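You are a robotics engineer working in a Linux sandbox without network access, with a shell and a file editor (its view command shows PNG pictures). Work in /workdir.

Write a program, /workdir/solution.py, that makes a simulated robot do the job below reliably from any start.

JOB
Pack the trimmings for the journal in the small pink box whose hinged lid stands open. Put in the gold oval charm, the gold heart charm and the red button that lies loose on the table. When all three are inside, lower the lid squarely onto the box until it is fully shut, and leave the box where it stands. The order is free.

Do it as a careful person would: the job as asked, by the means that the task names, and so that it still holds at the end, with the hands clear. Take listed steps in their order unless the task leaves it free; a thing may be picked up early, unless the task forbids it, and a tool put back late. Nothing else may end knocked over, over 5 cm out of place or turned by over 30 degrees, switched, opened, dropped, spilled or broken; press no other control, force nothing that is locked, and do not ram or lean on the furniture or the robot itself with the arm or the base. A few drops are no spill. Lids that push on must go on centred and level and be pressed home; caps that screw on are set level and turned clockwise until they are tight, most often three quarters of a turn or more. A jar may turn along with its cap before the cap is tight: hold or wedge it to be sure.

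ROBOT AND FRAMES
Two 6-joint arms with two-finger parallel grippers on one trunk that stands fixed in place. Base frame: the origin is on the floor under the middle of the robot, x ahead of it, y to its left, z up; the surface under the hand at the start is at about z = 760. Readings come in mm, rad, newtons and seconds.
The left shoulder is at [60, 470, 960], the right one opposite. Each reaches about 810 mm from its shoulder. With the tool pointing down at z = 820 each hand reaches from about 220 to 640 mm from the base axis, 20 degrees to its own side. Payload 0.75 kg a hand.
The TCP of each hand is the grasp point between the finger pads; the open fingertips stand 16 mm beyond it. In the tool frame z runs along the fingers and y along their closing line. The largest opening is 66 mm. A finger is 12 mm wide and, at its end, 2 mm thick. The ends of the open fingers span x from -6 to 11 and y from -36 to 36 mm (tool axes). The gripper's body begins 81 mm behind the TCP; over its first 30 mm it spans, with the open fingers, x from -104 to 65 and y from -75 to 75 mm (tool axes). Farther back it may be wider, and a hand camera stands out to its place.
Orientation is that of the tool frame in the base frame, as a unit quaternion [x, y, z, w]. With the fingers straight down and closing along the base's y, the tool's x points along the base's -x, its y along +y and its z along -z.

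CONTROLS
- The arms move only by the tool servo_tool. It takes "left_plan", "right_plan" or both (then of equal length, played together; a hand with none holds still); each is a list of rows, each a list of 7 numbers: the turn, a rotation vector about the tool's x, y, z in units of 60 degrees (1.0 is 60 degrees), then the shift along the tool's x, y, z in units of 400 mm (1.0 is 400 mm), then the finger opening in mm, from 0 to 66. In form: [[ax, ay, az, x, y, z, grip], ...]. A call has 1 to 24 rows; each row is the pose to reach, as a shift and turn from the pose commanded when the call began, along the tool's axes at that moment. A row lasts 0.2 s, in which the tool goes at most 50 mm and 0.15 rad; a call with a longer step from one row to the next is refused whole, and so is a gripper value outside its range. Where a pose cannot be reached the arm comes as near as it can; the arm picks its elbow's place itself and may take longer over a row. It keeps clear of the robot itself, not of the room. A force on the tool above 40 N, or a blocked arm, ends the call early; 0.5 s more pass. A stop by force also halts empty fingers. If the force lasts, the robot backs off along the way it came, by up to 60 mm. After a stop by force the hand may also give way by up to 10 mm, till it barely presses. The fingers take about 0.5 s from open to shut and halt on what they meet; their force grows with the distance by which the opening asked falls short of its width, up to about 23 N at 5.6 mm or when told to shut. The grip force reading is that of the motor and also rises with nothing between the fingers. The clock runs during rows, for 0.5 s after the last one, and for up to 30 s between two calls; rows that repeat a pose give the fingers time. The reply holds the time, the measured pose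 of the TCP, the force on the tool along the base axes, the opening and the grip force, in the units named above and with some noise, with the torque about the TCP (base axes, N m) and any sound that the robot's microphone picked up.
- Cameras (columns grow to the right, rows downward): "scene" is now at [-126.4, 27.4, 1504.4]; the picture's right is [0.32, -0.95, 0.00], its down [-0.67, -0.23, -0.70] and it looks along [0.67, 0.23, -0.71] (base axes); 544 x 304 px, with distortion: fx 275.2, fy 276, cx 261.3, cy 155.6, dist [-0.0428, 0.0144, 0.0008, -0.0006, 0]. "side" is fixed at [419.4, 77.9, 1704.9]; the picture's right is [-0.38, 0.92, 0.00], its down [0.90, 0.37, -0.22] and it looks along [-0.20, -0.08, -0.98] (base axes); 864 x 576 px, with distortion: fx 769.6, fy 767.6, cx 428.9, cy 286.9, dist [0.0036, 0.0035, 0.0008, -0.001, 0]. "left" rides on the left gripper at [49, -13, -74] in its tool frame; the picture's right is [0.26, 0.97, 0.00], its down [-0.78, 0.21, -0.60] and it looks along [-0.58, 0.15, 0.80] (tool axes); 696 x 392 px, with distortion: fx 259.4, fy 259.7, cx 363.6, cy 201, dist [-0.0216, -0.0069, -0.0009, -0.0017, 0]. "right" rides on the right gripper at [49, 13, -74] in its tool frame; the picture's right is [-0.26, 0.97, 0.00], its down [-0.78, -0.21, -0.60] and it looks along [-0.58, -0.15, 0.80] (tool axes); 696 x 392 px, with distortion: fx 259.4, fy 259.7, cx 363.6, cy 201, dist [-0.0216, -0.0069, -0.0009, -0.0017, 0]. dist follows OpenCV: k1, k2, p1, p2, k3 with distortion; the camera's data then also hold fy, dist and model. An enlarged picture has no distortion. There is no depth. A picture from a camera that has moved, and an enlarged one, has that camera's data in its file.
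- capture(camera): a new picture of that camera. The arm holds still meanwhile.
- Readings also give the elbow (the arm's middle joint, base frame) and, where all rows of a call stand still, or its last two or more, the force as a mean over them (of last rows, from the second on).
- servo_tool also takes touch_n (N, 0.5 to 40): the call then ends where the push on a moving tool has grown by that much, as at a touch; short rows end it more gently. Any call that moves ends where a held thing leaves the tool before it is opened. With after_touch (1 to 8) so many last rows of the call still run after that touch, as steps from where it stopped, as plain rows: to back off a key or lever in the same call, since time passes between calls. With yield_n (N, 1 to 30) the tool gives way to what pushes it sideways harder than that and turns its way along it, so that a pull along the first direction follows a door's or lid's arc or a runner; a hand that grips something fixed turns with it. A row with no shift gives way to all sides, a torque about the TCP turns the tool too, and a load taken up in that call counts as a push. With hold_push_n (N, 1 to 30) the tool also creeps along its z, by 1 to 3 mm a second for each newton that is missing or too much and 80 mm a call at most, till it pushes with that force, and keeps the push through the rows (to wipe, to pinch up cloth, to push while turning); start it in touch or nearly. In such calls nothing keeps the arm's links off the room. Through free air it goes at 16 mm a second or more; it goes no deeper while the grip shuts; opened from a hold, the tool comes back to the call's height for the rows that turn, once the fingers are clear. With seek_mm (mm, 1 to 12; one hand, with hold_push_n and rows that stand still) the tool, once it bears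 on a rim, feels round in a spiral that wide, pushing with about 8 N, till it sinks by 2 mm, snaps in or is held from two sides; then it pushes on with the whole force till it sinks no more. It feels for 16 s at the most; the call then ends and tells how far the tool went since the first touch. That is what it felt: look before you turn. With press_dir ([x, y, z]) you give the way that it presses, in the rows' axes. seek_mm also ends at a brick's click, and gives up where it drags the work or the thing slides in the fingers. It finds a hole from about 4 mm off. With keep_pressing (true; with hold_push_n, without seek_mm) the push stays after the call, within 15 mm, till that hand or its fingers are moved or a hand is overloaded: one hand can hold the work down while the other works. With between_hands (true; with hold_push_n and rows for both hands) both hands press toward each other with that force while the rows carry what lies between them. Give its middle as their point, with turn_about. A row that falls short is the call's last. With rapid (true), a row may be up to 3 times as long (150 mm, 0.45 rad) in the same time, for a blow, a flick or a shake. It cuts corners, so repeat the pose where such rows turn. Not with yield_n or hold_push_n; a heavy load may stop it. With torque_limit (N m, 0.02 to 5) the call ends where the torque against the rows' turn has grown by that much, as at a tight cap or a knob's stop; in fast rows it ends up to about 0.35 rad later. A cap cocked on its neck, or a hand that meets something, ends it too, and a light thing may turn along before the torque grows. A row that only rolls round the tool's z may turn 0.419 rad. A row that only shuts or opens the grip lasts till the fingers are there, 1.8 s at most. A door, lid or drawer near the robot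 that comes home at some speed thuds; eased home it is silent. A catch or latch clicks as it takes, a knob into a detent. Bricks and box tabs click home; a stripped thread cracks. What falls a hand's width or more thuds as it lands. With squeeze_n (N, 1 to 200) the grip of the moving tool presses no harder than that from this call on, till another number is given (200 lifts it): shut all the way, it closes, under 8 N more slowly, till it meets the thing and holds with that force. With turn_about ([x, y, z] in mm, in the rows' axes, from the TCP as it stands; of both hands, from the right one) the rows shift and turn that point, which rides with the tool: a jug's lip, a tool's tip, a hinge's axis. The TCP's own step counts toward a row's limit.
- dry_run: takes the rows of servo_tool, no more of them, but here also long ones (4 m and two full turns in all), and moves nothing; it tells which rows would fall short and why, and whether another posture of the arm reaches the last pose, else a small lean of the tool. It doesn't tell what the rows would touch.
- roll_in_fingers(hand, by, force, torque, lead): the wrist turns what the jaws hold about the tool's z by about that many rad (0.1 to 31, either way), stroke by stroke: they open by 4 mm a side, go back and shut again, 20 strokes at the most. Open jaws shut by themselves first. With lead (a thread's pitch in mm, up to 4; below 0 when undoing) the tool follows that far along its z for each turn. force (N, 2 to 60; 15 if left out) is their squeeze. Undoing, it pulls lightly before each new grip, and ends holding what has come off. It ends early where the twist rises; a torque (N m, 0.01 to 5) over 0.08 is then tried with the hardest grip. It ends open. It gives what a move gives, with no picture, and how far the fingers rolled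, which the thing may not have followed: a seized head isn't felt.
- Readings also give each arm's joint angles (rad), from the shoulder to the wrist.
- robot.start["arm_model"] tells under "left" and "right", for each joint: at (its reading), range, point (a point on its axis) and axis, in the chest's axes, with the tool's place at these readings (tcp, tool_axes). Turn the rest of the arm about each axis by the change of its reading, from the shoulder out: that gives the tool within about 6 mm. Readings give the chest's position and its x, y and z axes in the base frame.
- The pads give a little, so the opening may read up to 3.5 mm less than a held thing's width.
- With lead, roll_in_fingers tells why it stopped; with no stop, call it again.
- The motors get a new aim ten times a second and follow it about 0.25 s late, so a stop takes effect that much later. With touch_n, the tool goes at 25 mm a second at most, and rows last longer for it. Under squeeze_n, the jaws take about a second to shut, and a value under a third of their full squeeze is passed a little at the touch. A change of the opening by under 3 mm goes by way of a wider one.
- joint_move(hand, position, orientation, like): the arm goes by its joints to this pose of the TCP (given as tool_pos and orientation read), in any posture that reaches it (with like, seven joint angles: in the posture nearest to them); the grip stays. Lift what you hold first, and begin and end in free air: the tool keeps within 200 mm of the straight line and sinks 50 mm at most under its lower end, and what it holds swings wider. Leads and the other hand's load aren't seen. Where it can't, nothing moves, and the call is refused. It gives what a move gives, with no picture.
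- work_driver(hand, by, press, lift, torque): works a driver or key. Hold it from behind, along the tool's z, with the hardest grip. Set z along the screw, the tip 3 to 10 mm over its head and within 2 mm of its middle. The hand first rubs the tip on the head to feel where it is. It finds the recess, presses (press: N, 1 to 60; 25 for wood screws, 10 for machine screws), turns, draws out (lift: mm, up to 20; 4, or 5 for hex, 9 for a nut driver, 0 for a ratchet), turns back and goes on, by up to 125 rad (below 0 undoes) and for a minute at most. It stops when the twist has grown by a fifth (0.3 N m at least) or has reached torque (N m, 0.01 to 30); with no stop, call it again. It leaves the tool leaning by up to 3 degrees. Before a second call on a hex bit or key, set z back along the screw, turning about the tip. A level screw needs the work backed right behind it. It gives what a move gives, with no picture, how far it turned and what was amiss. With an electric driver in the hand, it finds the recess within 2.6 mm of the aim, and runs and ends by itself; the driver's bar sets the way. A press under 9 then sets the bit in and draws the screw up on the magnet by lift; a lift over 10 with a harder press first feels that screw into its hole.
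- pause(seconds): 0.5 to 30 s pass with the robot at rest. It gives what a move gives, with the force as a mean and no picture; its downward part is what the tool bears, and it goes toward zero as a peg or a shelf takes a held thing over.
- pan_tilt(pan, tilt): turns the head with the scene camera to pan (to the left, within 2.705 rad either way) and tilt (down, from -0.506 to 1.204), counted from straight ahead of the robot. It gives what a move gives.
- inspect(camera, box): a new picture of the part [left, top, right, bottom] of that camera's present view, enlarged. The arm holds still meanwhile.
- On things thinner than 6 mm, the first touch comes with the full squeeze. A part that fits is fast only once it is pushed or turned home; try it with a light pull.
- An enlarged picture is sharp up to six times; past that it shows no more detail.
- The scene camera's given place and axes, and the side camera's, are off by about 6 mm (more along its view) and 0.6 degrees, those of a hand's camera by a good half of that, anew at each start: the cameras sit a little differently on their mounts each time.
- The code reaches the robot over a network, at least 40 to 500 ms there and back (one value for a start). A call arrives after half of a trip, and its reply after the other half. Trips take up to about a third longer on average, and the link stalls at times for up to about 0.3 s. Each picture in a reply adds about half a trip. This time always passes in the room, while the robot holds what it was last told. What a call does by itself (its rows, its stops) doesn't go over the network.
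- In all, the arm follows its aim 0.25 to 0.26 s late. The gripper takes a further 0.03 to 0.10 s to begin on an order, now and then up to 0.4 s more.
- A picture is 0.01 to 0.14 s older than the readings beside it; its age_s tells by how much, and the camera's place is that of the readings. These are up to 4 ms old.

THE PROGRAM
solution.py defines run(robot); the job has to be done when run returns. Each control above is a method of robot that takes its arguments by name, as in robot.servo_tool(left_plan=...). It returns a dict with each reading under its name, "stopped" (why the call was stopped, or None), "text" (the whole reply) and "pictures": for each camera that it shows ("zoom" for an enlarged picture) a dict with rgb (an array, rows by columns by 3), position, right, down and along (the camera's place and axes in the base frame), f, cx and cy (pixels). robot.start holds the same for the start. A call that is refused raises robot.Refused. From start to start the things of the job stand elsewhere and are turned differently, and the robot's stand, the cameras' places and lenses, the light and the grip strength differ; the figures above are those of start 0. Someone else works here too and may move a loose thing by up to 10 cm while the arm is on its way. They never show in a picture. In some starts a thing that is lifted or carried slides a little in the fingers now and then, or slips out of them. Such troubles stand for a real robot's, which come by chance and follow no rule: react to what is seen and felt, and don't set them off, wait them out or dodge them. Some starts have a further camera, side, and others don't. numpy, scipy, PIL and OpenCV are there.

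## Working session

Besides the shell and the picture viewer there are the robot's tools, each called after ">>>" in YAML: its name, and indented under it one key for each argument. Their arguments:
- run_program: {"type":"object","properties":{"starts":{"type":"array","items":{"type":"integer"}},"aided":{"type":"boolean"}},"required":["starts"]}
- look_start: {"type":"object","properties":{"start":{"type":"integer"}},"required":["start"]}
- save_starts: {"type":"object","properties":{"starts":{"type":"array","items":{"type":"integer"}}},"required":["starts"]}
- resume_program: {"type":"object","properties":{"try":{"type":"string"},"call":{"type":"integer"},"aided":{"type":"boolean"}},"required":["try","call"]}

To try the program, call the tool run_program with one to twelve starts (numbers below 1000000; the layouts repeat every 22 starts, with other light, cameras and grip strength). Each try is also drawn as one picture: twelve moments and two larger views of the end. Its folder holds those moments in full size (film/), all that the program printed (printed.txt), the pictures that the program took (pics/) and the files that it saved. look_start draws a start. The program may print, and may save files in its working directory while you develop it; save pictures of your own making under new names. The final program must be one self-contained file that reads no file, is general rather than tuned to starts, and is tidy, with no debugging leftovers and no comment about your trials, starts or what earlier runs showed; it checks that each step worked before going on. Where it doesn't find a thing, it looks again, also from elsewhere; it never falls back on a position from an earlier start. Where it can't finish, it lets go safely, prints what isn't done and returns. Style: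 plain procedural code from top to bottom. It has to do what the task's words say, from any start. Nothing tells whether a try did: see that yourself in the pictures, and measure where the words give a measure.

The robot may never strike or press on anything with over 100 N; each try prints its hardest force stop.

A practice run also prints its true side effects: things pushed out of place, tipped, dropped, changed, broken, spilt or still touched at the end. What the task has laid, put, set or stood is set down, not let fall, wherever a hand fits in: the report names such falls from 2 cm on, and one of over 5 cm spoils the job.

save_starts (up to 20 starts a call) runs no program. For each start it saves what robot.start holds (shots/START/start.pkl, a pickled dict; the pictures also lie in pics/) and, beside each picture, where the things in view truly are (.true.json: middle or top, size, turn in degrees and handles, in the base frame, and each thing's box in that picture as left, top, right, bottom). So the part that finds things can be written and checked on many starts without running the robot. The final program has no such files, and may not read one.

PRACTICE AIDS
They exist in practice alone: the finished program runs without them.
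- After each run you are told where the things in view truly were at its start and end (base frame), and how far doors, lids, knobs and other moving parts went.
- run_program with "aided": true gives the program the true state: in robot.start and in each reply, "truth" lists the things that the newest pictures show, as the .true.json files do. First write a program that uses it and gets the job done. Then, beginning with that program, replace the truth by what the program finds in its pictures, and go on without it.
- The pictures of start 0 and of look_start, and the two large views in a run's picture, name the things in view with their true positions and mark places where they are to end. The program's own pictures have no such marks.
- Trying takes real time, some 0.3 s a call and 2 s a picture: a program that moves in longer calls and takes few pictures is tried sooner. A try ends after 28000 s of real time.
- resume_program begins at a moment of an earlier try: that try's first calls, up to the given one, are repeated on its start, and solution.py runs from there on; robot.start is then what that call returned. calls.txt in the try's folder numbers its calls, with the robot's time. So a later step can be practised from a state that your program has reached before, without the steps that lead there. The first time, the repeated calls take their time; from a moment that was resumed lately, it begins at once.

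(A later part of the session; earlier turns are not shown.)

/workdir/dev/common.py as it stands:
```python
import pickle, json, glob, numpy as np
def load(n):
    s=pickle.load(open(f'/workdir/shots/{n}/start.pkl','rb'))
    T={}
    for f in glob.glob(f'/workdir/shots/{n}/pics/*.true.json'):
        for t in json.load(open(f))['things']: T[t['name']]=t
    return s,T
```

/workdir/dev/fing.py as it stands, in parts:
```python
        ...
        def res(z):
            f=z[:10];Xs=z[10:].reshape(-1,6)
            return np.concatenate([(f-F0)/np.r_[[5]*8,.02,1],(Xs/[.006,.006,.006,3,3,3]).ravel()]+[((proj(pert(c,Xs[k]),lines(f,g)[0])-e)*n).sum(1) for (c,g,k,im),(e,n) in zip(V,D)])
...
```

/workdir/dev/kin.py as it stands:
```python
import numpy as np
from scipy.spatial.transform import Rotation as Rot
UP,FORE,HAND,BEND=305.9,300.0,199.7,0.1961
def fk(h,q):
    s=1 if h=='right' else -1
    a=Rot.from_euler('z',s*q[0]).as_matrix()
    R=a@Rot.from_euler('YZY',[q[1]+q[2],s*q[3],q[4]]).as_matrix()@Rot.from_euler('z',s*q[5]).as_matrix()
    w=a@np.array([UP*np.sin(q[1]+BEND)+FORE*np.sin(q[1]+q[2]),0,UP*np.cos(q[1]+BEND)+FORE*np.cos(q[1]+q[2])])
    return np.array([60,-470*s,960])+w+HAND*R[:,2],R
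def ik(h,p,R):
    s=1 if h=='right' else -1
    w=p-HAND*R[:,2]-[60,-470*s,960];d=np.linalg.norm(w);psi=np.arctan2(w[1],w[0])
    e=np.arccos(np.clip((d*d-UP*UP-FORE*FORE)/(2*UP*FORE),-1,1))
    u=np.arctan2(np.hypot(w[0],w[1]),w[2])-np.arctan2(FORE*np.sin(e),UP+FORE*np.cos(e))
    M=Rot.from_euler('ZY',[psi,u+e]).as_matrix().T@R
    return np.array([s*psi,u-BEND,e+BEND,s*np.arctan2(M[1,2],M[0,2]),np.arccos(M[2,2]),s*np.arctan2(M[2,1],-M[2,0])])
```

View /workdir/dev/m.png

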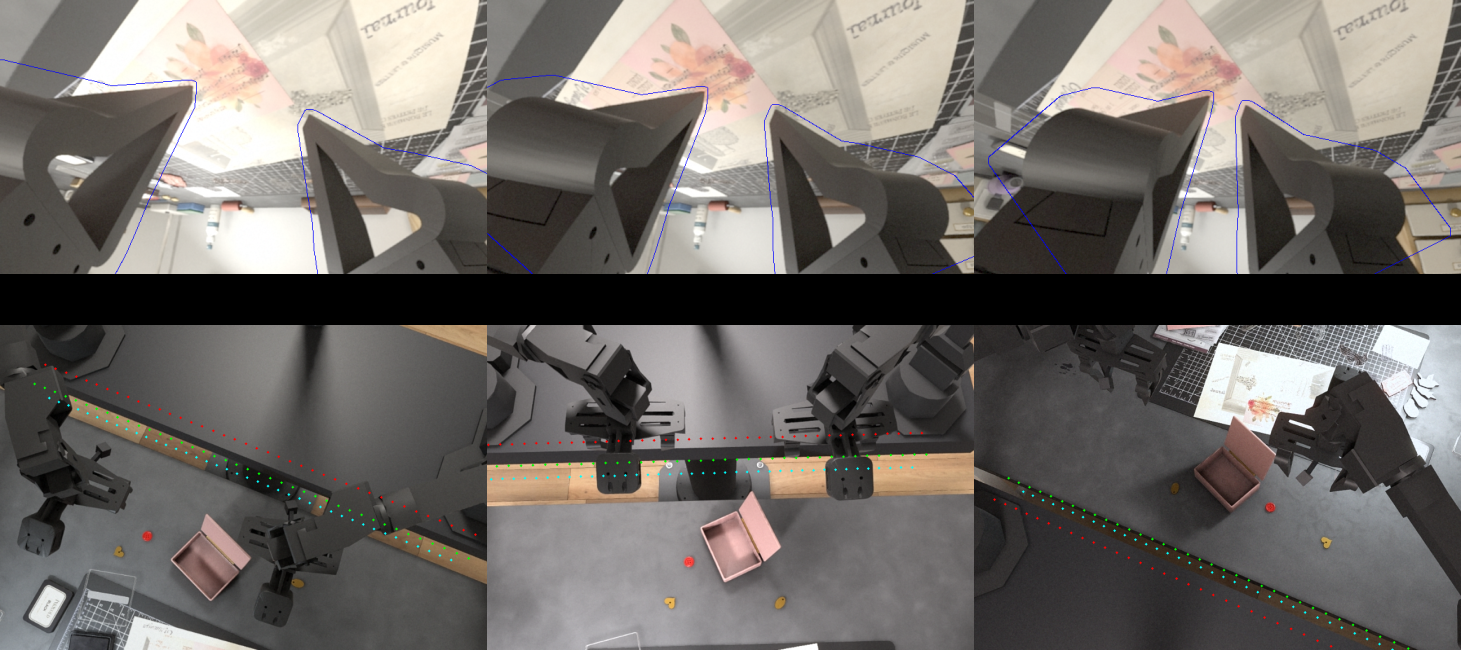

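```bash
mkdir -p /workdir/src; cd /workdir/src; cat > a_head.py <<'E'
"""Put the two gold charms and the red button into the pink box, then lower its lid.

The head camera finds the box. Its known shape then serves as a gauge: each hand picture of it
refines both its place and the zero errors of that arm's joints. Lengths are in mm, angles in rad.
A pose is a pair (TCP position, tool axes as columns). The box's own frame has its origin on the
table under its middle, x along the hinge, y toward the hinge and z up.
"""
from itertools import product

import cv2
import numpy as np
from scipy.ndimage import map_coordinates
from scipy.spatial.transform import Rotation

DEG = np.pi / 180
UP = np.array([0.0, 0.0, 1.0])
TABLE = 760.0

# The arms. The left one mirrors the right one in its three rolling joints.
HANDS = ("left", "right")
MIRROR = {"left": -1, "right": 1}
SHOULDER = {"left": np.array([60.0, 470, 960]), "right": np.array([60.0, -470, 960])}
UPPER_ARM, FOREARM, HAND_LENGTH, CRANK = 305.9, 300.0, 199.7, 0.1961
JOINT_LOW = np.array([-2.6, -1.2, 0.50, -1.9, 0.30, -2.9])
JOINT_HIGH = np.array([2.6, 1.16, 2.80, 1.9, 2.05, 2.9])
PLATFORM = np.array([[-400.0, -640, 700], [178, 640, 835]])

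# The gripper, in the tool frame. A finger section is (z, x from, x to, y from, y to), with y
# counted outward from half the opening; the edges are those that the hand camera sees in outline.
TIP = np.array([3.0, 0, 16])
FINGER = np.array([(16, -2, 9, 0, 2), (-23, -16, 17, 3, 19), (-33, -20, 23, 4, 22), (-42, -24, 29, 4, 23),
                   (-50, -26, 31, 4, 23), (-62, -26, 30, 4, 23), (-78, -26, 30, 4, 23)], float)
FINGER_EDGES = [((14.9, 15.5, -15), (8.6, 2.05, 16), 14), ((8.6, 0, 16), (-1.1, 0, 16), 5),
                ((-1.1, 0, 16), (-19.6, 5.1, -35), 18)]
GRIPPER_BODY = [((-35, -76, -108), (36, 76, -75)), ((30, -28, -96), (68, 28, -70)),
                ((-116, -30, -145), (-30, 30, -102)), ((-34, -36, -240), (34, 36, -108))]

# The box and its lid (as it lies when shut), as lowest and highest corners in the box's frame.
BODY = np.array([[-60, -42.5, 0], [60, 42.5, 35.5]])
LID = np.array([[-60, -50.5, 36.5], [60, 42.7, 41.5]])
HINGE = np.array([0, 44.5, 36])
WALL = 4.0
LID_OPEN = 105 * DEG

# The trimmings: colour, and length and width of the ellipse that matches the outline.
TRIMMINGS = {"oval charm": ("gold", 28.0, 18.0), "heart charm": ("gold", 25.0, 21.0), "button": ("red", 21.5, 21.5)}
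THICK = 3.0

# Places in the vector of estimates: joint zero errors, the box (x, y, z, yaw) and the lid's angle.
ZEROS = {"left": slice(0, 6), "right": slice(6, 12)}
BOX = slice(12, 17)
ZERO_SPREAD = np.array([0.8, 0.6, 0.8, 2.6, 1.6, 2.6]) * DEG


class Setback(Exception):
    """A step did not work out; the caller looks again and retries."""


# ---------------------------------------------------------------- geometry

def turned(axes, angles):
    return Rotation.from_euler(axes, angles).as_matrix()


def spun(vector):
    return Rotation.from_rotvec(vector).as_matrix()


def length(vectors):
    return np.linalg.norm(vectors, axis=-1)


def lattice(*axes):
    return np.array(list(product(*axes)), float)


def forward(hand, q):
    """The pose at these joint angles."""
    m = MIRROR[hand]
    upper, fore = turned("ZY", [[m * q[0], q[1] + CRANK], [m * q[0], q[1] + q[2]]])
    axes = fore @ turned("ZYZ", [m * q[3], q[4], m * q[5]])
    return SHOULDER[hand] + UPPER_ARM * upper[:, 2] + FOREARM * fore[:, 2] + HAND_LENGTH * axes[:, 2], axes


def inverse(hand, pose):
    """Joint angles for a pose or a stack of poses; out of reach, the elbow comes out straight."""
    at, axes = pose
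    m = MIRROR[hand]
    x, y, z = (at - HAND_LENGTH * axes[..., 2] - SHOULDER[hand]).T
    heading = np.arctan2(y, x)
    cosine = (x * x + y * y + z * z - UPPER_ARM ** 2 - FOREARM ** 2) / (2 * UPPER_ARM * FOREARM)
    bend = np.arccos(np.clip(cosine, -1, 1))
    lean = np.arctan2(np.hypot(x, y), z) - np.arctan2(FOREARM * np.sin(bend), UPPER_ARM + FOREARM * np.cos(bend))
    w = np.swapaxes(turned("ZY", np.stack([heading, lean + bend], -1)), -1, -2) @ axes
    return np.stack([m * heading, lean - CRANK, bend + CRANK, m * np.arctan2(w[..., 1, 2], w[..., 0, 2]),
                     np.arccos(np.clip(w[..., 2, 2], -1, 1)), m * np.arctan2(w[..., 2, 1], -w[..., 2, 0])], -1)


def in_range(q, slack=0.0):
    slack = slack * np.array([1, 0.3, 1, 1, 1, 1])
    return np.all((q > JOINT_LOW - slack) & (q < JOINT_HIGH + slack), axis=-1)


def tip_of(pose):
    return pose[0] + pose[1] @ TIP


def tip_at(point, axes):
    return point - axes @ TIP, axes


def backed(pose, rise):
    """The pose drawn back along the fingers till it is that much higher."""
    at, axes = pose
    return at + axes[..., 2] * rise / axes[..., 2:, 2], axes


def to_box(box, points):
    return (points - box[:3]) @ turned("z", box[3])


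def from_box(box, points):
    return points @ turned("z", -box[3]) + box[:3]


def swung(points, angle):
    """Points in the box's frame, carried along with the lid as it opens by that angle."""
    return (points - HINGE) @ turned("x", angle) + HINGE


def box_slabs(box):
    """The four walls and the lid, each as (lowest corner, highest corner, angle about the hinge)."""
    slabs = [(LID[0], LID[1], box[4])]
    for axis in (0, 1):
        span = np.eye(3)[axis] * (BODY[1, axis] - BODY[0, axis] - WALL)
        slabs += [(BODY[0] + span, BODY[1], 0.0), (BODY[0], BODY[1] - span, 0.0)]
    return slabs


def over_floor(box, point):
    return bool(np.all(np.abs(to_box(box, point)[:2]) < BODY[1, :2] - WALL))


def gap_to(points, low, high):
    return length(np.maximum(np.maximum(low - points, points - high), 0))


def gripper_points(opening):
    """Points on the gripper's skin, in the tool frame."""
    points = []
    for z in np.arange(FINGER[0, 0], FINGER[-1, 0], -5):
        x0, x1, y0, y1 = [np.interp(-z, -FINGER[:, 0], FINGER[:, k]) for k in range(1, 5)]
        ys = np.array([y0, y1]) + opening / 2
        points.append(lattice(np.linspace(x0, x1, int((x1 - x0) / 10) + 2), np.r_[ys, -ys], [z]))
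    for low, high in GRIPPER_BODY:
        block = lattice(*[np.linspace(a, b, int((b - a) / 14) + 2) for a, b in zip(low, high)])
        points.append(block[np.any((block == low) | (block == high), axis=1)])
    return np.vstack(points)


def clearance(job, pose, skin, avoid=(), lid=True):
    """The gripper's least distance from the box, the robot's platform, the desk's litter and things to avoid."""
    box = job["est"][BOX]
    world = skin @ pose[1].T + pose[0]
    points = to_box(box, world)
    gaps = [gap_to(world, *PLATFORM) - 15, np.where(skin[:, 2] < -60, points[:, 2] - 20, np.inf)]
    for low, high, angle in box_slabs(box)[0 if lid else 1:]:
        gaps.append(gap_to(swung(points, -angle), low, high))
    for place in avoid:
        offset = world - place
        gaps.append(np.hypot(np.maximum(length(offset[:, :2]) - 11, 0), np.maximum(offset[:, 2], 0)))
    return float(np.min(np.min(gaps, axis=0) - 0.02 * (TIP[2] - skin[:, 2])))


E
cat > b_motion.py <<'E'
# ---------------------------------------------------------------- moving the arms

def read_pose(job, hand):
    reading = job["reading"]
    return np.array(reading[hand + "_tool_pos"], float), Rotation.from_quat(reading[hand + "_orientation"]).as_matrix()


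def joints(job, hand):
    """The arm's joint angles, corrected for their zero errors."""
    return inverse(hand, read_pose(job, hand)) + job["est"][ZEROS[hand]]


def pose_now(job, hand):
    return forward(hand, joints(job, hand))


def height_of(job, pose):
    return tip_of(pose)[2] - job["est"][BOX][2]


def holds_thing(job, hand):
    return job["grip"][hand] == 0 and 10 < job["reading"][hand + "_grip_width"] < 32


def command(job, hand, aims, grips):
    """Send commanded poses and openings, cut into steps that a row may take."""
    steps, (at, axes) = [], job["aim"][hand]
    for (next_at, next_axes), grip in zip(aims, grips):
        turn = Rotation.from_matrix(axes.T @ next_axes).as_rotvec()
        count = int(max(length(next_at - at) / 48, length(turn) / 0.145)) + 1
        steps += [(at + (next_at - at) * t, axes @ spun(turn * t), grip) for t in np.arange(1, count + 1) / count]
        at, axes = next_at, next_axes
    while steps:
        part, steps = steps[:20], steps[20:]
        at, axes = job["aim"][hand]
        rows = [np.r_[Rotation.from_matrix(axes.T @ a).as_rotvec() / (60 * DEG), (p - at) @ axes / 400, g].tolist()
                for p, a, g in part]
        reply = job["reading"] = job["robot"].servo_tool(**{hand + "_plan": rows})
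        job["aim"][hand], job["grip"][hand] = part[-1][:2], part[-1][2]
        if reply["stopped"] or "out of reach" in reply["text"]:
            job["aim"][hand] = read_pose(job, hand)
            job["way"][hand] = np.zeros(6)
            raise Setback(f"the {hand} arm stopped short: {reply['stopped'] or 'out of reach'}")


def friction_lead(q, way):
    """How far each joint's command has to lead it, to keep it moving this way against friction and weight."""
    reach = (UPPER_ARM * np.sin(q[1] + CRANK) + FOREARM * np.sin(q[1] + q[2])) / 500 - 1
    sag = np.array([0, -13 - 36 * reach, 2 + 15 * reach, 0, -3, 0])
    friction = np.array([2.5, 19 + 8 * reach, 7, 2, 4, 3.5])
    return (sag + friction * way) / 1000


def follow(job, hand, poses, grips=None):
    """Lead the hand through these poses, one to a row, starting from where it has truly got to."""
    zeros = job["est"][ZEROS[hand]]
    q, way = joints(job, hand), job["way"][hand]
    surplus = inverse(hand, job["aim"][hand]) + zeros - q - friction_lead(q, way)
    grips = list(np.broadcast_to(job["grip"][hand] if grips is None else grips, len(poses)))
    aims = []
    for pose in poses:
        goal = inverse(hand, pose)
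        turns_back = (np.abs(goal - q) > 0.001) & (np.sign(goal - q) != way)
        way = np.where(turns_back, np.sign(goal - q), way)
        surplus = np.where(turns_back, 0, surplus)
        aims.append(forward(hand, goal - zeros + friction_lead(goal, way) + surplus))
        q = goal
    job["way"][hand] = way
    command(job, hand, aims + aims[-1:] * 2, grips + grips[-1:] * 2)


def straight(start, goal, step):
    turn = Rotation.from_matrix(start[1].T @ goal[1]).as_rotvec()
    count = int(max(length(goal[0] - start[0]), 200 * length(turn)) / step) + 1
    return [(start[0] + (goal[0] - start[0]) * t, start[1] @ spun(turn * t)) for t in np.arange(1, count + 1) / count]


def sweep(hand, start, goal):
    """Poses evenly spaced in the joints, lifted where the fingertips would sag on the way."""
    q0, q1 = inverse(hand, start), inverse(hand, goal)
    count = int(np.max(np.abs(q1 - q0) / [0.06, 0.07, 0.1, 0.12, 0.1, 0.12])) + 1
    poses = []
    for t in np.arange(1, count + 1) / count:
        pose = forward(hand, q0 + (q1 - q0) * t)
        sag = (1 - t) * tip_of(start)[2] + t * tip_of(goal)[2] - tip_of(pose)[2]
        poses.append(backed(pose, max(sag, 0)))
    return poses


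def glide(job, hand, goal, step=12, grip=None):
    follow(job, hand, straight(pose_now(job, hand), goal, step), grip)


def set_grip(job, hand, opening):
    command(job, hand, [job["aim"][hand]] * 3, [opening] * 3)


def rise(job, hand, height):
    """Draw the hand back along its fingers till their tips are that high over the table, or as high as it reaches."""
    start = pose_now(job, hand)
    goals = [backed(start, by) for by in np.arange(height - height_of(job, start), 0, -10)]
    goal = next((pose for pose in goals if in_range(inverse(hand, pose), 0.12)), start)
    for _ in range(2):
        if pose_now(job, hand)[0][2] < goal[0][2] - 5:
            glide(job, hand, goal, 15)


def travel(job, hand, goal, lowest=150, grip=None):
    """Go to a pose in free air, crossing at the least height that clears the box."""
    skin = gripper_points(max(job["reading"][hand + "_grip_width"], grip or 0))
    start = pose_now(job, hand)
    for height in range(lowest, 260, 15):
        ends = [backed(pose, max(height - height_of(job, pose), 0)) for pose in (start, goal)]
        if all(clearance(job, pose, skin) > 14 for pose in [ends[0]] + sweep(hand, *ends)):
            rise(job, hand, height)
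            follow(job, hand, sweep(hand, pose_now(job, hand), ends[1]), grip)
            if height > height_of(job, goal) + 1:
                glide(job, hand, goal, 15)
            return
    raise Setback(f"the {hand} hand has no clear way")


def park(job, hand, focus, outward=55 * DEG):
    """Fold the arm up to its own side of a place, clear of the other arm and of the head camera's view."""
    dx, dy = (focus - SHOULDER[hand])[:2]
    waist = np.clip(MIRROR[hand] * np.arctan2(dy, dx) - outward, -1.7, 0)
    q = np.array([waist, -0.3, 1.95, 0, np.pi - 1.65, 0])
    if np.max(np.abs(joints(job, hand) - q)) > 0.2:
        rise(job, hand, 170)
        follow(job, hand, sweep(hand, pose_now(job, hand), forward(hand, q)))


def make_room(job, hand):
    park(job, HANDS[1 - HANDS.index(hand)], job["est"][BOX][:3])


def nudge(job, hand, shift):
    at, axes = job["aim"][hand]
    command(job, hand, [(at + shift, axes)] * 2, [job["grip"][hand]] * 2)


def touch_down(job, hand):
    """Sink in small steps till the hand no longer follows and the force rises; it stays pressing lightly."""
    for _ in range(7):
        before = job["reading"]
        nudge(job, hand, -2.5 * UP)
        sunk = before[hand + "_tool_pos"][2] - job["reading"][hand + "_tool_pos"][2]
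        if sunk < 0.8 and job["reading"][hand + "_force"][2] > 8:
            return
    raise Setback("the fingertips felt nothing under them")


E
cat > c_vision.py <<'E'
# ---------------------------------------------------------------- pictures

def project(view, points, distort=True):
    x, y, z = np.moveaxis((points - view["at"]) @ view["axes"], -1, 0)
    x, y = x / np.maximum(z, 1), y / np.maximum(z, 1)
    if distort:
        k1, k2, p1, p2 = view["dist"][:4]
        r2 = np.minimum(x * x + y * y, 3.5)
        bulge = 1 + k1 * r2 + k2 * r2 * r2 + np.clip(2 * (p1 * y + p2 * x), -0.1, 0.1)
        x, y = x * bulge + p2 * r2, y * bulge + p1 * r2
    return np.stack([x, y], -1) * view["focal"] + view["centre"]


def on_plane(view, pixels, z):
    """Where the rays through these pixels come down to a height."""
    flat = (np.reshape(pixels, (-1, 1, 2)) - view["centre"]) / view["focal"]
    flat = cv2.undistortPoints(flat, np.eye(3), view["dist"])[:, 0]
    rays = np.c_[flat, np.ones(len(flat))] @ view["axes"].T
    return view["at"] + rays * (z - view["at"][2]) / np.minimum(rays[:, 2:], -0.01)


def sample(image, pixels, outside=0.0):
    return map_coordinates(image, [pixels[..., 1], pixels[..., 0]], order=1, cval=outside)


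def bare_view(picture):
    return {"rgb": cv2.GaussianBlur(picture["rgb"].astype(np.float32), (0, 0), 0.7),
            "at": np.array(picture["position"], float),
            "axes": Rotation.from_matrix(np.c_[picture["right"], picture["down"], picture["along"]]).as_matrix(),
            "focal": np.array([picture["f"], picture.get("fy", picture["f"])]),
            "centre": np.array([picture["cx"], picture["cy"]]),
            "dist": np.array(picture.get("dist", np.zeros(5)), float),
            "free": np.ones(picture["rgb"].shape[:2], np.float32)}


def mounted(view, hand, error):
    """The view as from the hand camera's place in the tool frame; error is the mount's turn and shift."""
    m = MIRROR[hand]
    axes = turned("ZYZ", [m * 14.82 * DEG, -36.63 * DEG, np.pi / 2])
    return dict(view, at=np.array([48.7, 12.9 * m, -74.2]) + error[3:], axes=spun(error[:3]) @ axes)


def free_of_fingers(tool_view, opening):
    covered = np.zeros(tool_view["rgb"].shape[:2], np.uint8)
    for side, k in product((-1, 1), range(len(FINGER) - 2)):
        corners = np.vstack([lattice(s[1:3], side * (s[3:] + opening / 2), s[:1]) for s in FINGER[k:k + 2]])
        cv2.fillConvexPoly(covered, cv2.convexHull(project(tool_view, corners, False).astype(np.int32)), 1)
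    return 1 - cv2.dilate(covered, np.ones((5, 5), np.uint8)).astype(np.float32)


def make_view(job, camera, picture):
    """A picture with its colour cast taken out, its hues, and the best known place of its camera."""
    view = bare_view(picture)
    if camera not in job["cast"]:
        pixels = view["rgb"].reshape(-1, 3) + 1
        ratios = np.log(pixels / pixels[:, 1:2])
        grey = (np.abs(ratios).max(axis=1) < 0.22) & (pixels[:, 1] > 45) & (pixels[:, 1] < 170)
        job["cast"][camera] = np.exp(np.median(ratios[grey], axis=0)) if grey.any() else 1.0
    view["rgb"] = view["rgb"] / job["cast"][camera]
    red, green, blue = np.log(cv2.split(view["rgb"] + 6))
    view.update(camera=camera, redness=red - green, yellowness=green - blue)
    if camera in HANDS:
        nominal, actual = mounted(view, camera, np.zeros(6)), mounted(view, camera, job["mount"][camera])
        tool_axes = view["axes"] @ nominal["axes"].T
        view["joints"] = inverse(camera, (view["at"] - tool_axes @ nominal["at"], tool_axes))
        view["free"] = free_of_fingers(actual, job["reading"][camera + "_grip_width"])
        place_camera(job, view)
    return view


def place_camera(job, view):
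    hand = view["camera"]
    at, axes = view["pose"] = forward(hand, view["joints"] + job["est"][ZEROS[hand]])
    actual = mounted(view, hand, job["mount"][hand])
    view.update(at=at + axes @ actual["at"], axes=axes @ actual["axes"])


def snap(job, camera):
    return make_view(job, camera, job["robot"].capture(camera=camera)["pictures"][camera])


def zoom(job, view, place, radius):
    """An enlarged view of the surroundings of a place, or None if the camera does not face it."""
    middle = project(view, place)
    size = np.array(view["rgb"].shape[1::-1])
    half = radius * view["focal"] / length(place - view["at"]) * [1, 0.75]
    low, high = np.clip(middle - half, 0, size - 1), np.clip(middle + half, 0, size - 1)
    if np.any(high - low < half):
        return None
    reply = job["robot"].inspect(camera=view["camera"], box=[int(v) for v in np.r_[low, high]])
    return make_view(job, view["camera"], reply["pictures"]["zoom"])


def find_edges(signal, pixels, normals, reach, ratio):
    """Along each normal, the steepest drop of the signal to under that ratio of it, and the size of the drop."""
    steps = np.arange(-reach - 3, reach + 3.1, 0.5)
    values = sample(signal, pixels[:, None] + normals[:, None] * steps[:, None])
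    drops = values[:, 4:-8] - values[:, 8:-4]
    valid = np.where(values[:, 12:] < ratio * values[:, :-12], drops, 0)
    rows, best = np.arange(len(pixels)), np.clip(valid.argmax(axis=1), 1, drops.shape[1] - 2)
    before, peak, after = [drops[rows, best + k] for k in (-1, 0, 1)]
    between = np.clip((after - before) / np.maximum(2 * peak - before - after, 1e-3) / 2, -1, 1)
    return pixels + normals * (steps[6 + best] + between / 2)[:, None], valid[rows, best]


def fit_edges(locate, found, normals, x, prior, noise):
    """Robust least squares: adjust x till locate(x) lies on the edges found. Gives x, its covariance and the misses."""
    def misses(y):
        return np.sum((locate(y) - found) * normals, axis=1)
    stiffness = np.linalg.inv(prior)
    for _ in range(5):
        miss = misses(x)
        slopes = np.array([misses(x + step) - miss for step in 1e-5 * np.eye(len(x))]) / 1e-5
        weighted = slopes / (noise ** 2 + miss ** 2)
        covariance = np.linalg.inv(stiffness + weighted @ slopes.T)
        x = x - covariance @ (stiffness @ x + weighted @ miss)
    return x, covariance, misses(x)


def fit_mount(views, hand):
    """How the hand camera truly sits, from the outline of the wide-open fingers in these views."""
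    points, ahead = [], []
    for side, (a, b, count) in product((-1, 1), FINGER_EDGES):
        line = (np.linspace(a, b, count + 2) + [0, 33, 0])[::side] * [1, side, 1]
        points.append(line[1:-1])
        ahead.append(line[2:])
    points, nominal = np.vstack(points), mounted(views[0], hand, np.zeros(6))
    along = project(nominal, np.vstack(ahead)) - project(nominal, points)
    normals = along[:, ::-1] * [-1, 1] / length(along)[:, None]
    greys = [np.sqrt(view["rgb"].mean(axis=2)) for view in views]
    shifts = lattice(*[range(-11, 12)] * 3)
    pixels = project(nominal, points - shifts[:, None])
    contrast = sum(np.clip(sample(g, pixels + 2 * normals) - sample(g, pixels - 2 * normals), 0, 1.5) for g in greys)
    error = np.r_[0, 0, 0, shifts[contrast.sum(axis=1).argmax()]]
    for reach in (5, 3, 2):
        pixels = project(mounted(nominal, hand, error), points)
        found, drops = map(np.concatenate, zip(*[find_edges(g, pixels, -normals, reach, 1) for g in greys]))
        which = np.nonzero(drops > 0.3)[0]
        seen = which % len(points)
        error = fit_edges(lambda x: project(mounted(nominal, hand, x), points[seen]), found[which], normals[seen],
                          error, np.diag([0.005] * 3 + [3.0] * 3) ** 2, reach / 4)[0]
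    return error


# ---------------------------------------------------------------- seeing the box

def rounded(low, high, radius, bevel):
    """Corner points of a block with rounded upright edges and bevelled level ones."""
    points = []
    for angle, (inset, drop) in product((0, np.pi / 4, np.pi / 2), ((1, 0), (0.3, 0.3), (0, 1))):
        out = radius - inset * bevel
        corner = (high - low) / 2 - [radius - out * np.cos(angle), radius - out * np.sin(angle), drop * bevel]
        points.append((low + high) / 2 + corner * lattice((-1, 1), (-1, 1), (-1, 1)))
    return np.vstack(points)


BODY_CORNERS, LID_CORNERS = rounded(*BODY, 3.9, 1.0), rounded(*LID, 1.8, 1.8)


def box_corners(box, change=np.zeros(7)):
    """Corner points of body and lid, after a small turn, shift and swing of the lid."""
    corners = from_box(box, np.array([BODY_CORNERS, swung(LID_CORNERS, box[4] + change[6])]))
    return (corners - box[:3]) @ spun(change[:3]).T + box[:3] + change[3:6]


def silhouette(view, corners, border=0, scale=1.0):
    image = np.zeros(np.int32(np.array(view["free"].shape) * scale) + 2 * border, np.float32)
    for solid in project(view, corners, False):
        cv2.fillConvexPoly(image, cv2.convexHull(np.int32(np.round(solid * scale + border))), 1)
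    return image


def pink_mask(view):
    red, yellow = view["redness"], view["yellowness"]
    return (red > 0.13) & (red < 0.85) & (yellow > -0.1) & (yellow < 0.08 + 0.35 * red)


def best_shift(view, votes, box, border):
    """The shift in pixels that lays the box's silhouette on the most pink, and its score; votes is at half size."""
    scores = cv2.matchTemplate(silhouette(view, box_corners(box), border, 0.5), votes, cv2.TM_CCORR)
    _, score, _, where = cv2.minMaxLoc(scores)
    return 2 * (border - np.array(where)), score


def pink_votes(view):
    rows, columns = view["free"].shape
    return cv2.resize(np.where(pink_mask(view), view["free"], -view["free"]), (columns // 2, rows // 2))


def outline_points(view, corners):
    """Points along the box's outline, as weights of its corner points, with their outward normals in the picture."""
    flat = np.float32(project(view, corners, False))
    count, weights, normals = flat.shape[1], [], []
    for k in (0, 1):
        hull, other = cv2.convexHull(flat[k], returnPoints=False)[:, 0], cv2.convexHull(flat[1 - k])
        for i, j in zip(hull, np.roll(hull, -1)):
            side = flat[k, j] - flat[k, i]
            parts = int(min(length(side) / 4, length(corners[k, j] - corners[k, i]) / 3))
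            for t in (np.arange(parts) + 0.5) / max(parts, 1):
                normal = np.array([side[1], -side[0]]) / length(side)
                beyond = project(view, corners[k, i] * (1 - t) + corners[k, j] * t, False) + 2 * normal
                if cv2.pointPolygonTest(other, beyond.tolist(), True) < -3:
                    weights.append(np.bincount([k * count + i, k * count + j], [1 - t, t], 2 * count))
                    normals.append(normal)
    return np.reshape(weights, (-1, 2 * count)), np.reshape(normals, (-1, 2))


def fit_box(view, box, prior, shift=0):
    """Fit the box's outline to the edges of the pink. Gives the change (see box_corners), its covariance,
    and the share of the outline in view that fits, which is None if too little of it is in view."""
    signal = view["rgb"] @ np.float32([1, -1.6, 0.6])
    free = cv2.erode(view["free"], np.ones((9, 9), np.uint8), borderValue=0)
    change = np.zeros(7)
    for reach in (14, 10, 6, 4, 3, 2):
        corners = box_corners(box, change)
        weights, normals = outline_points(view, corners)
        pixels = project(view, weights @ corners.reshape(-1, 3)) + shift
        shown, shift = sample(free, pixels) > 0.5, 0
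        if shown.sum() < 25:
            return change, prior, None
        found, drops = find_edges(signal, pixels, normals, reach, 0.4)
        good = shown & (drops > 3) & (sample(free, found) > 0.5)
        change, covariance, misses = fit_edges(
            lambda x: project(view, weights[good] @ box_corners(box, x).reshape(-1, 3)),
            found[good], normals[good], change, prior, reach / 3)
    return change, covariance, np.sum(np.abs(misses) < 1.2) / shown.sum()


def search_box(view, near, lid_angles):
    """The box that best explains the pink about a place, whichever way it stands, and how well it does (0 to 1)."""
    votes, pink, guesses, results = pink_votes(view), pink_mask(view), [], []
    for yaw, angle in product(np.arange(0, 360, 12) * DEG, lid_angles):
        shift, score = best_shift(view, votes, np.r_[near, yaw, angle], 50)
        middle = on_plane(view, project(view, near + 40 * UP) + shift, near[2] + 40)[0]
        guesses.append((score, np.r_[middle[:2], near[2], yaw, angle]))
    for _, box in sorted(guesses, key=lambda guess: -guess[0])[:8]:
        change, _, share = fit_box(view, box, np.diag([0.01, 0.01, 0.2, 20, 20, 2, 0.05]) ** 2)
        shape = silhouette(view, box_corners(box, change)) > 0
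        results.append(((share or 0) * np.sum(shape & pink) / max(shape.sum(), 1), box + change[[3, 4, 5, 2, 6]]))
    return max(results, key=lambda result: result[0])


def gauge(job, view):
    """Refine the box's place and the arm's joint zeros from a hand view (a Kalman update).
    False if the box is not where it was taken to be, None if the view does not tell."""
    hand, est, cov = view["camera"], job["est"].copy(), job["cov"].copy()
    cov[BOX, BOX] += np.diag([0.7, 0.7, 0, 0.007, 0.01]) ** 2
    trial = dict(job, est=est)
    shift = best_shift(view, pink_votes(view), est[BOX], 30)[0] if not job["gauged"][hand] else 0
    for shift in (shift, 0):
        box, (at, axes) = est[BOX], view["pose"]
        lever = np.eye(7, 6)
        lever[3:6, :3] = np.cross(np.eye(3), box[:3] - at).T
        moved = [forward(hand, view["joints"] + est[ZEROS[hand]] + step) for step in 1e-5 * np.eye(6)]
        twists = np.array([np.r_[Rotation.from_matrix(a @ axes.T).as_rotvec(), p - at] for p, a in moved]).T / 1e-5
        effect = np.zeros((7, len(est)))
        effect[:, ZEROS[hand]] = -lever @ twists
        effect[[3, 4, 5, 2, 6], BOX] = np.eye(5)
        prior = effect @ cov @ effect.T + lever @ np.diag([0.004] * 3 + [0.9] * 3) ** 2 @ lever.T
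        change, covariance, share = fit_box(view, box, prior, shift)
        if share is None or share < 0.55 or change @ np.linalg.solve(prior, change) > 45:
            place_camera(job, view)
            return None if share is None else False
        gain = cov @ effect.T @ np.linalg.inv(prior)
        est += gain @ change
        place_camera(trial, view)
    job["est"], job["cov"] = est, cov - gain @ (prior - covariance) @ gain.T
    job["gauged"][hand] += 1
    return True


# ---------------------------------------------------------------- seeing the trimmings

def measure_patch(job, view, contour):
    """A patch of the picture as a flat thing on the table or on the box's floor: middle, outline and sizes."""
    box = job["est"][BOX]
    z = box[2] + THICK - 0.5
    if over_floor(box, on_plane(view, contour.mean(axis=0), z + WALL)[0]):
        z += WALL
    outline = np.float32(on_plane(view, contour, z)[:, :2])
    m = cv2.moments(outline - outline[0])
    area = max(m["m00"], 1e-6)
    middle = np.r_[outline[0] + np.array([m["m10"], m["m01"]]) / area, z]
    spread = np.linalg.eigvalsh([[m["mu20"], m["mu11"]], [m["mu11"], m["mu02"]]])[::-1] / area
    sizes = 4 * np.sqrt(np.maximum(spread, 1e-6))
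    return {"at": middle, "outline": outline - middle[:2], "sizes": sizes,
            "fullness": area / (np.pi / 4 * sizes.prod()), "grain": np.sqrt(area / cv2.contourArea(contour))}


def spot_things(job, view):
    """The trimmings that a view shows whole, by name."""
    red, yellow, grey = view["redness"], view["yellowness"], view["rgb"].mean(axis=2)
    gold = (yellow > 0.22) & (yellow > 1.1 * red) & (red > -0.03)
    glare = grey > 1.3 * cv2.medianBlur(np.uint8(np.clip(grey, 0, 255)), 101) + 15
    plain = np.hypot(red, yellow) < 0.2
    rosy = (yellow < 0.1 + 0.35 * red) & (yellow > -0.2)
    box, best = job["est"][BOX], {}
    plain |= pink_mask(view) & (cv2.dilate(silhouette(view, box_corners(box)), np.ones((15, 15))) > 0)
    free = cv2.erode(view["free"], np.ones((3, 3), np.uint8), borderValue=0)
    masks = [("gold", gold & (yellow > 0.42), 0), ("gold", gold, 0), ("gold", (gold | glare) & (red < 0.4), 1),
             ("red", rosy & (red > 1.0), 0), ("red", rosy & (red > 0.72), 0), ("red", rosy & (red > 0.25), 2)]
    for colour, mask, doubt in masks:
        mask = cv2.morphologyEx(np.uint8(mask), cv2.MORPH_OPEN, np.ones((2, 2), np.uint8), anchor=(-1, -1))
        for contour in cv2.findContours(mask, cv2.RETR_EXTERNAL, cv2.CHAIN_APPROX_NONE)[0]:
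            if not 35 < cv2.contourArea(contour) < 6000 or sample(free, contour[:, 0]).mean() < 0.92:
                continue
            thing = measure_patch(job, view, contour)
            if thing["fullness"] < 0.85 or length(thing["at"] - box[:3]) > 480:
                continue
            patch = cv2.drawContours(np.zeros_like(mask), [contour], 0, 1, -1)
            ring = cv2.dilate(patch, np.ones((13, 13))) > cv2.dilate(patch, np.ones((7, 7)))
            if plain[ring].mean() < 0.7 or not in_sight(box, view["at"], thing["at"]):
                continue
            for name, (its_colour, *sizes) in TRIMMINGS.items():
                off = (thing["sizes"] - sizes) / (1 + 0.4 * thing["grain"])
                misfit = doubt + (off.mean() / 1.5) ** 2 + ((off[0] - off[1]) / 1.5) ** 2
                if its_colour == colour and misfit < best.get(name, {"misfit": 6})["misfit"]:
                    best[name] = dict(thing, misfit=misfit)
    names = sorted(best, key=lambda name: best[name]["misfit"])
    return {name: best[name] for k, name in enumerate(names)
            if all(length(best[name]["at"] - best[other]["at"]) > 8 for other in names[:k])}


def in_sight(box, eyes, points):
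    """Whether the lines from eyes to points pass clear of the box's walls and lid."""
    clear = True
    for low, high, angle in box_slabs(box):
        a, b = swung(to_box(box, eyes), -angle), swung(to_box(box, points), -angle)
        t0, t1 = (low - a) / (b - a + 1e-9), (high - a) / (b - a + 1e-9)
        clear = clear & (np.minimum(t0, t1).max(axis=-1) > np.minimum(np.maximum(t0, t1).min(axis=-1), 1))
    return clear


E
cd /workdir; cat > dev/lib.py <<'E'
import sys,glob,pickle,json,time; sys.path.insert(0,'/workdir/dev')
from mont import grid,lab,save
from common import load
exec(''.join(open(f).read() for f in sorted(glob.glob('/workdir/src/*.py'))))
np.set_printoptions(suppress=True,linewidth=200,precision=2)
def tbox(T):
    B=T['box of brass charms'];return np.r_[B['centre'][:2],760,B['yaw']*DEG,T['lid of the box of brass charms']['now']*DEG]
def mkjob(s):
    return {'reading':s,'est':np.zeros(17),'cov':np.diag(np.r_[ZERO_SPREAD,ZERO_SPREAD,12,12,3,.03,.03])**2,'cast':{},'mount':{h:np.zeros(6) for h in HANDS},'gauged':{h:0 for h in HANDS},'things':{}}
E
cat > dev/t_mount.py <<'E'
from lib import *
import err
for d in sorted(glob.glob('/workdir/runs/005*')):
    L=pickle.load(open(d+'/log.pkl','rb'));T={t['name']:t for t in L[0][1]['truth']};tb=tbox(T)
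    job=mkjob(L[0][1]);job['est'][BOX]=tb+[10,-8,0,.02,.02]
    for h in HANDS:
        P=[r['pictures'][h] for t,r,c in L if h in r.get('pictures',{}) and c[h][2]>60]
        V=[bare_view(p) for p in P]
        ref=fit_mount(V[:8],h);t0=time.time();E=np.array([fit_mount([v],h)-ref for v in V]);t1=(time.time()-t0)/len(V)
        job['mount'][h]=ref;make_view(job,h,P[0]);res=[];errs=[];miss=0
        for p in P[2:]:
            v=make_view(job,h,p);t0=time.time();res.append(gauge(job,v));t2=time.time()-t0
            t0=time.time();S=spot_things(job,v);t3=time.time()-t0
            for n in TRIMMINGS:
                tp=from_box(job['est'][BOX],to_box(tb,np.array(T[n]['centre'])))
                rim=tp+lattice((-12,12),(-12,12),[1])
                if n in S: errs.append(length((S[n]['at']-tp)[:2]))
                elif sample(v['free'],project(v,rim)).min()>.5 and in_sight(job['est'][BOX],v['at'],rim).all(): miss+=1
        print(d[-7:],h,ref[3:],'single max',abs(E[:,3:]).max(0),''.join(str(r)[0] for r in res),(job['est'][BOX]-tb)*[1,1,1,57,57],'items',len(errs),'miss',miss,np.sort(errs)[-3:])
print(t1,t2,t3)
E
cd dev; python3 t_mount.py
```

```text
start12 left [ 1.04  2.03 -2.93] single max [ 5.23  4.68 13.14] TTTTTTTTTTTT [ 2.67  7.62 -2.13  0.96 -0.35] items 10 miss 0 [3.67 4.   6.74]
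start12 right [-3.16 -1.88  0.2 ] single max [2.69 4.17 8.17] TTTTTTTTTTTT [-3.17  2.09 -1.02  0.46 -0.52] items 4 miss 0 [1.33 1.89 2.5 ]
start13 left [ 6.22 -0.36 -4.19] single max [ 5.34  3.1  12.48] TTTTTTTTTTTT [-4.76 -3.06 -1.53 -0.81 -0.61] items 12 miss 0 [  4.13   5.04 178.6 ]
start13 right [-4.04  2.95  0.6 ] single max [1.92 4.32 7.3 ] TTTTTTTTTTTT [-0.74  0.73 -0.57 -0.79 -0.04] items 16 miss 0 [  4.23 190.9  261.54]
start19 left [ 2.38  2.72 -2.05] single max [ 5.01  5.17 13.05] TTTTTTTTTTTT [ 8.74  5.36 -4.38  0.34 -0.61] items 17 miss 0 [  6.81   7.63 394.8 ]
start19 right [ 2.37 -2.78  5.51] single max [0.48 0.86 0.37] TTTTTTTTTTTT [ 1.44  0.31 -1.45 -0.71 -1.11] items 13 miss 0 [  2.64   3.97 346.94]
_start2 left [-2.75  1.75  2.32] single max [2.51 4.96 8.2 ] TTTTTTTTTTTT [ 8.83  6.13 -0.32  0.6  -0.33] items 10 miss 0 [2.13 2.48 2.51]
_start2 right [ 1.08 -1.22  2.3 ] single max [0.14 0.43 0.49] TTTTTTTTTTTT [ 1.22  0.42 -0.75  0.06  0.4 ] items 16 miss 0 [  3.38 325.08 325.92]
start29 left [-0.27  0.49  4.78] single max [0.29 0.56 0.35] TTTTTTTTTTTT [-0.12  1.61 -4.57  0.26 -0.78] items 18 miss 0 [6.14 6.89 7.44]
start29 right [ 0.01 -0.82  1.44] single max [3.26 2.39 4.78] TTTTTTTTTTTT [ 0.46  3.24 -1.92 -0.04 -1.1 ] items 11 miss 0 [2.53 2.78 2.97]
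start33 left [-1.7   1.22  1.52] single max [ 5.14  4.76 12.7 ] TTTTTTTTTTTT [-1.86  0.5  -6.63  0.64 -0.07] items 19 miss 0 [  4.2   15.06 408.26]
start33 right [-0.62 -1.15  4.91] single max [0.21 0.26 0.2 ] TTTTTTTTTTTT [-0.84  2.01 -1.83 -0.13  0.17] items 13 miss 0 [3.91 4.36 4.53]
_start5 left [-2.71  0.15  0.71] single max [ 4.68  4.89 10.96] TTTTTTTTTTTT [19.39  9.22 -1.77  0.65  0.32] items 15 miss 1 [  3.54   3.82 291.11]
_start5 right [-1.87  1.48 -2.31] single max [0.34 0.25 0.5 ] TTTTTTTTTTTT [ 6.29 -0.16 -1.04 -1.16  0.27] items 14 miss 0 [4.31 4.57 4.65]
_start8 left [-1.33  2.51 -3.78] single max [ 4.96  4.64 13.52] TTTTTTTTTTTT [ 2.14 -6.74  4.09 -0.52 -1.86] items 16 miss 0 [3.   4.99 6.98]
_start8 right [-6.65 -1.48  2.51] single max [2.28 4.34 8.2 ] TTTTTTTTTTTT [ 4.95 -3.53  1.26 -0.06  0.1 ] items 15 miss 0 [1.53 1.59 1.83]
0.14723917416163854 0.17458105087280273 0.0270235538482666
```

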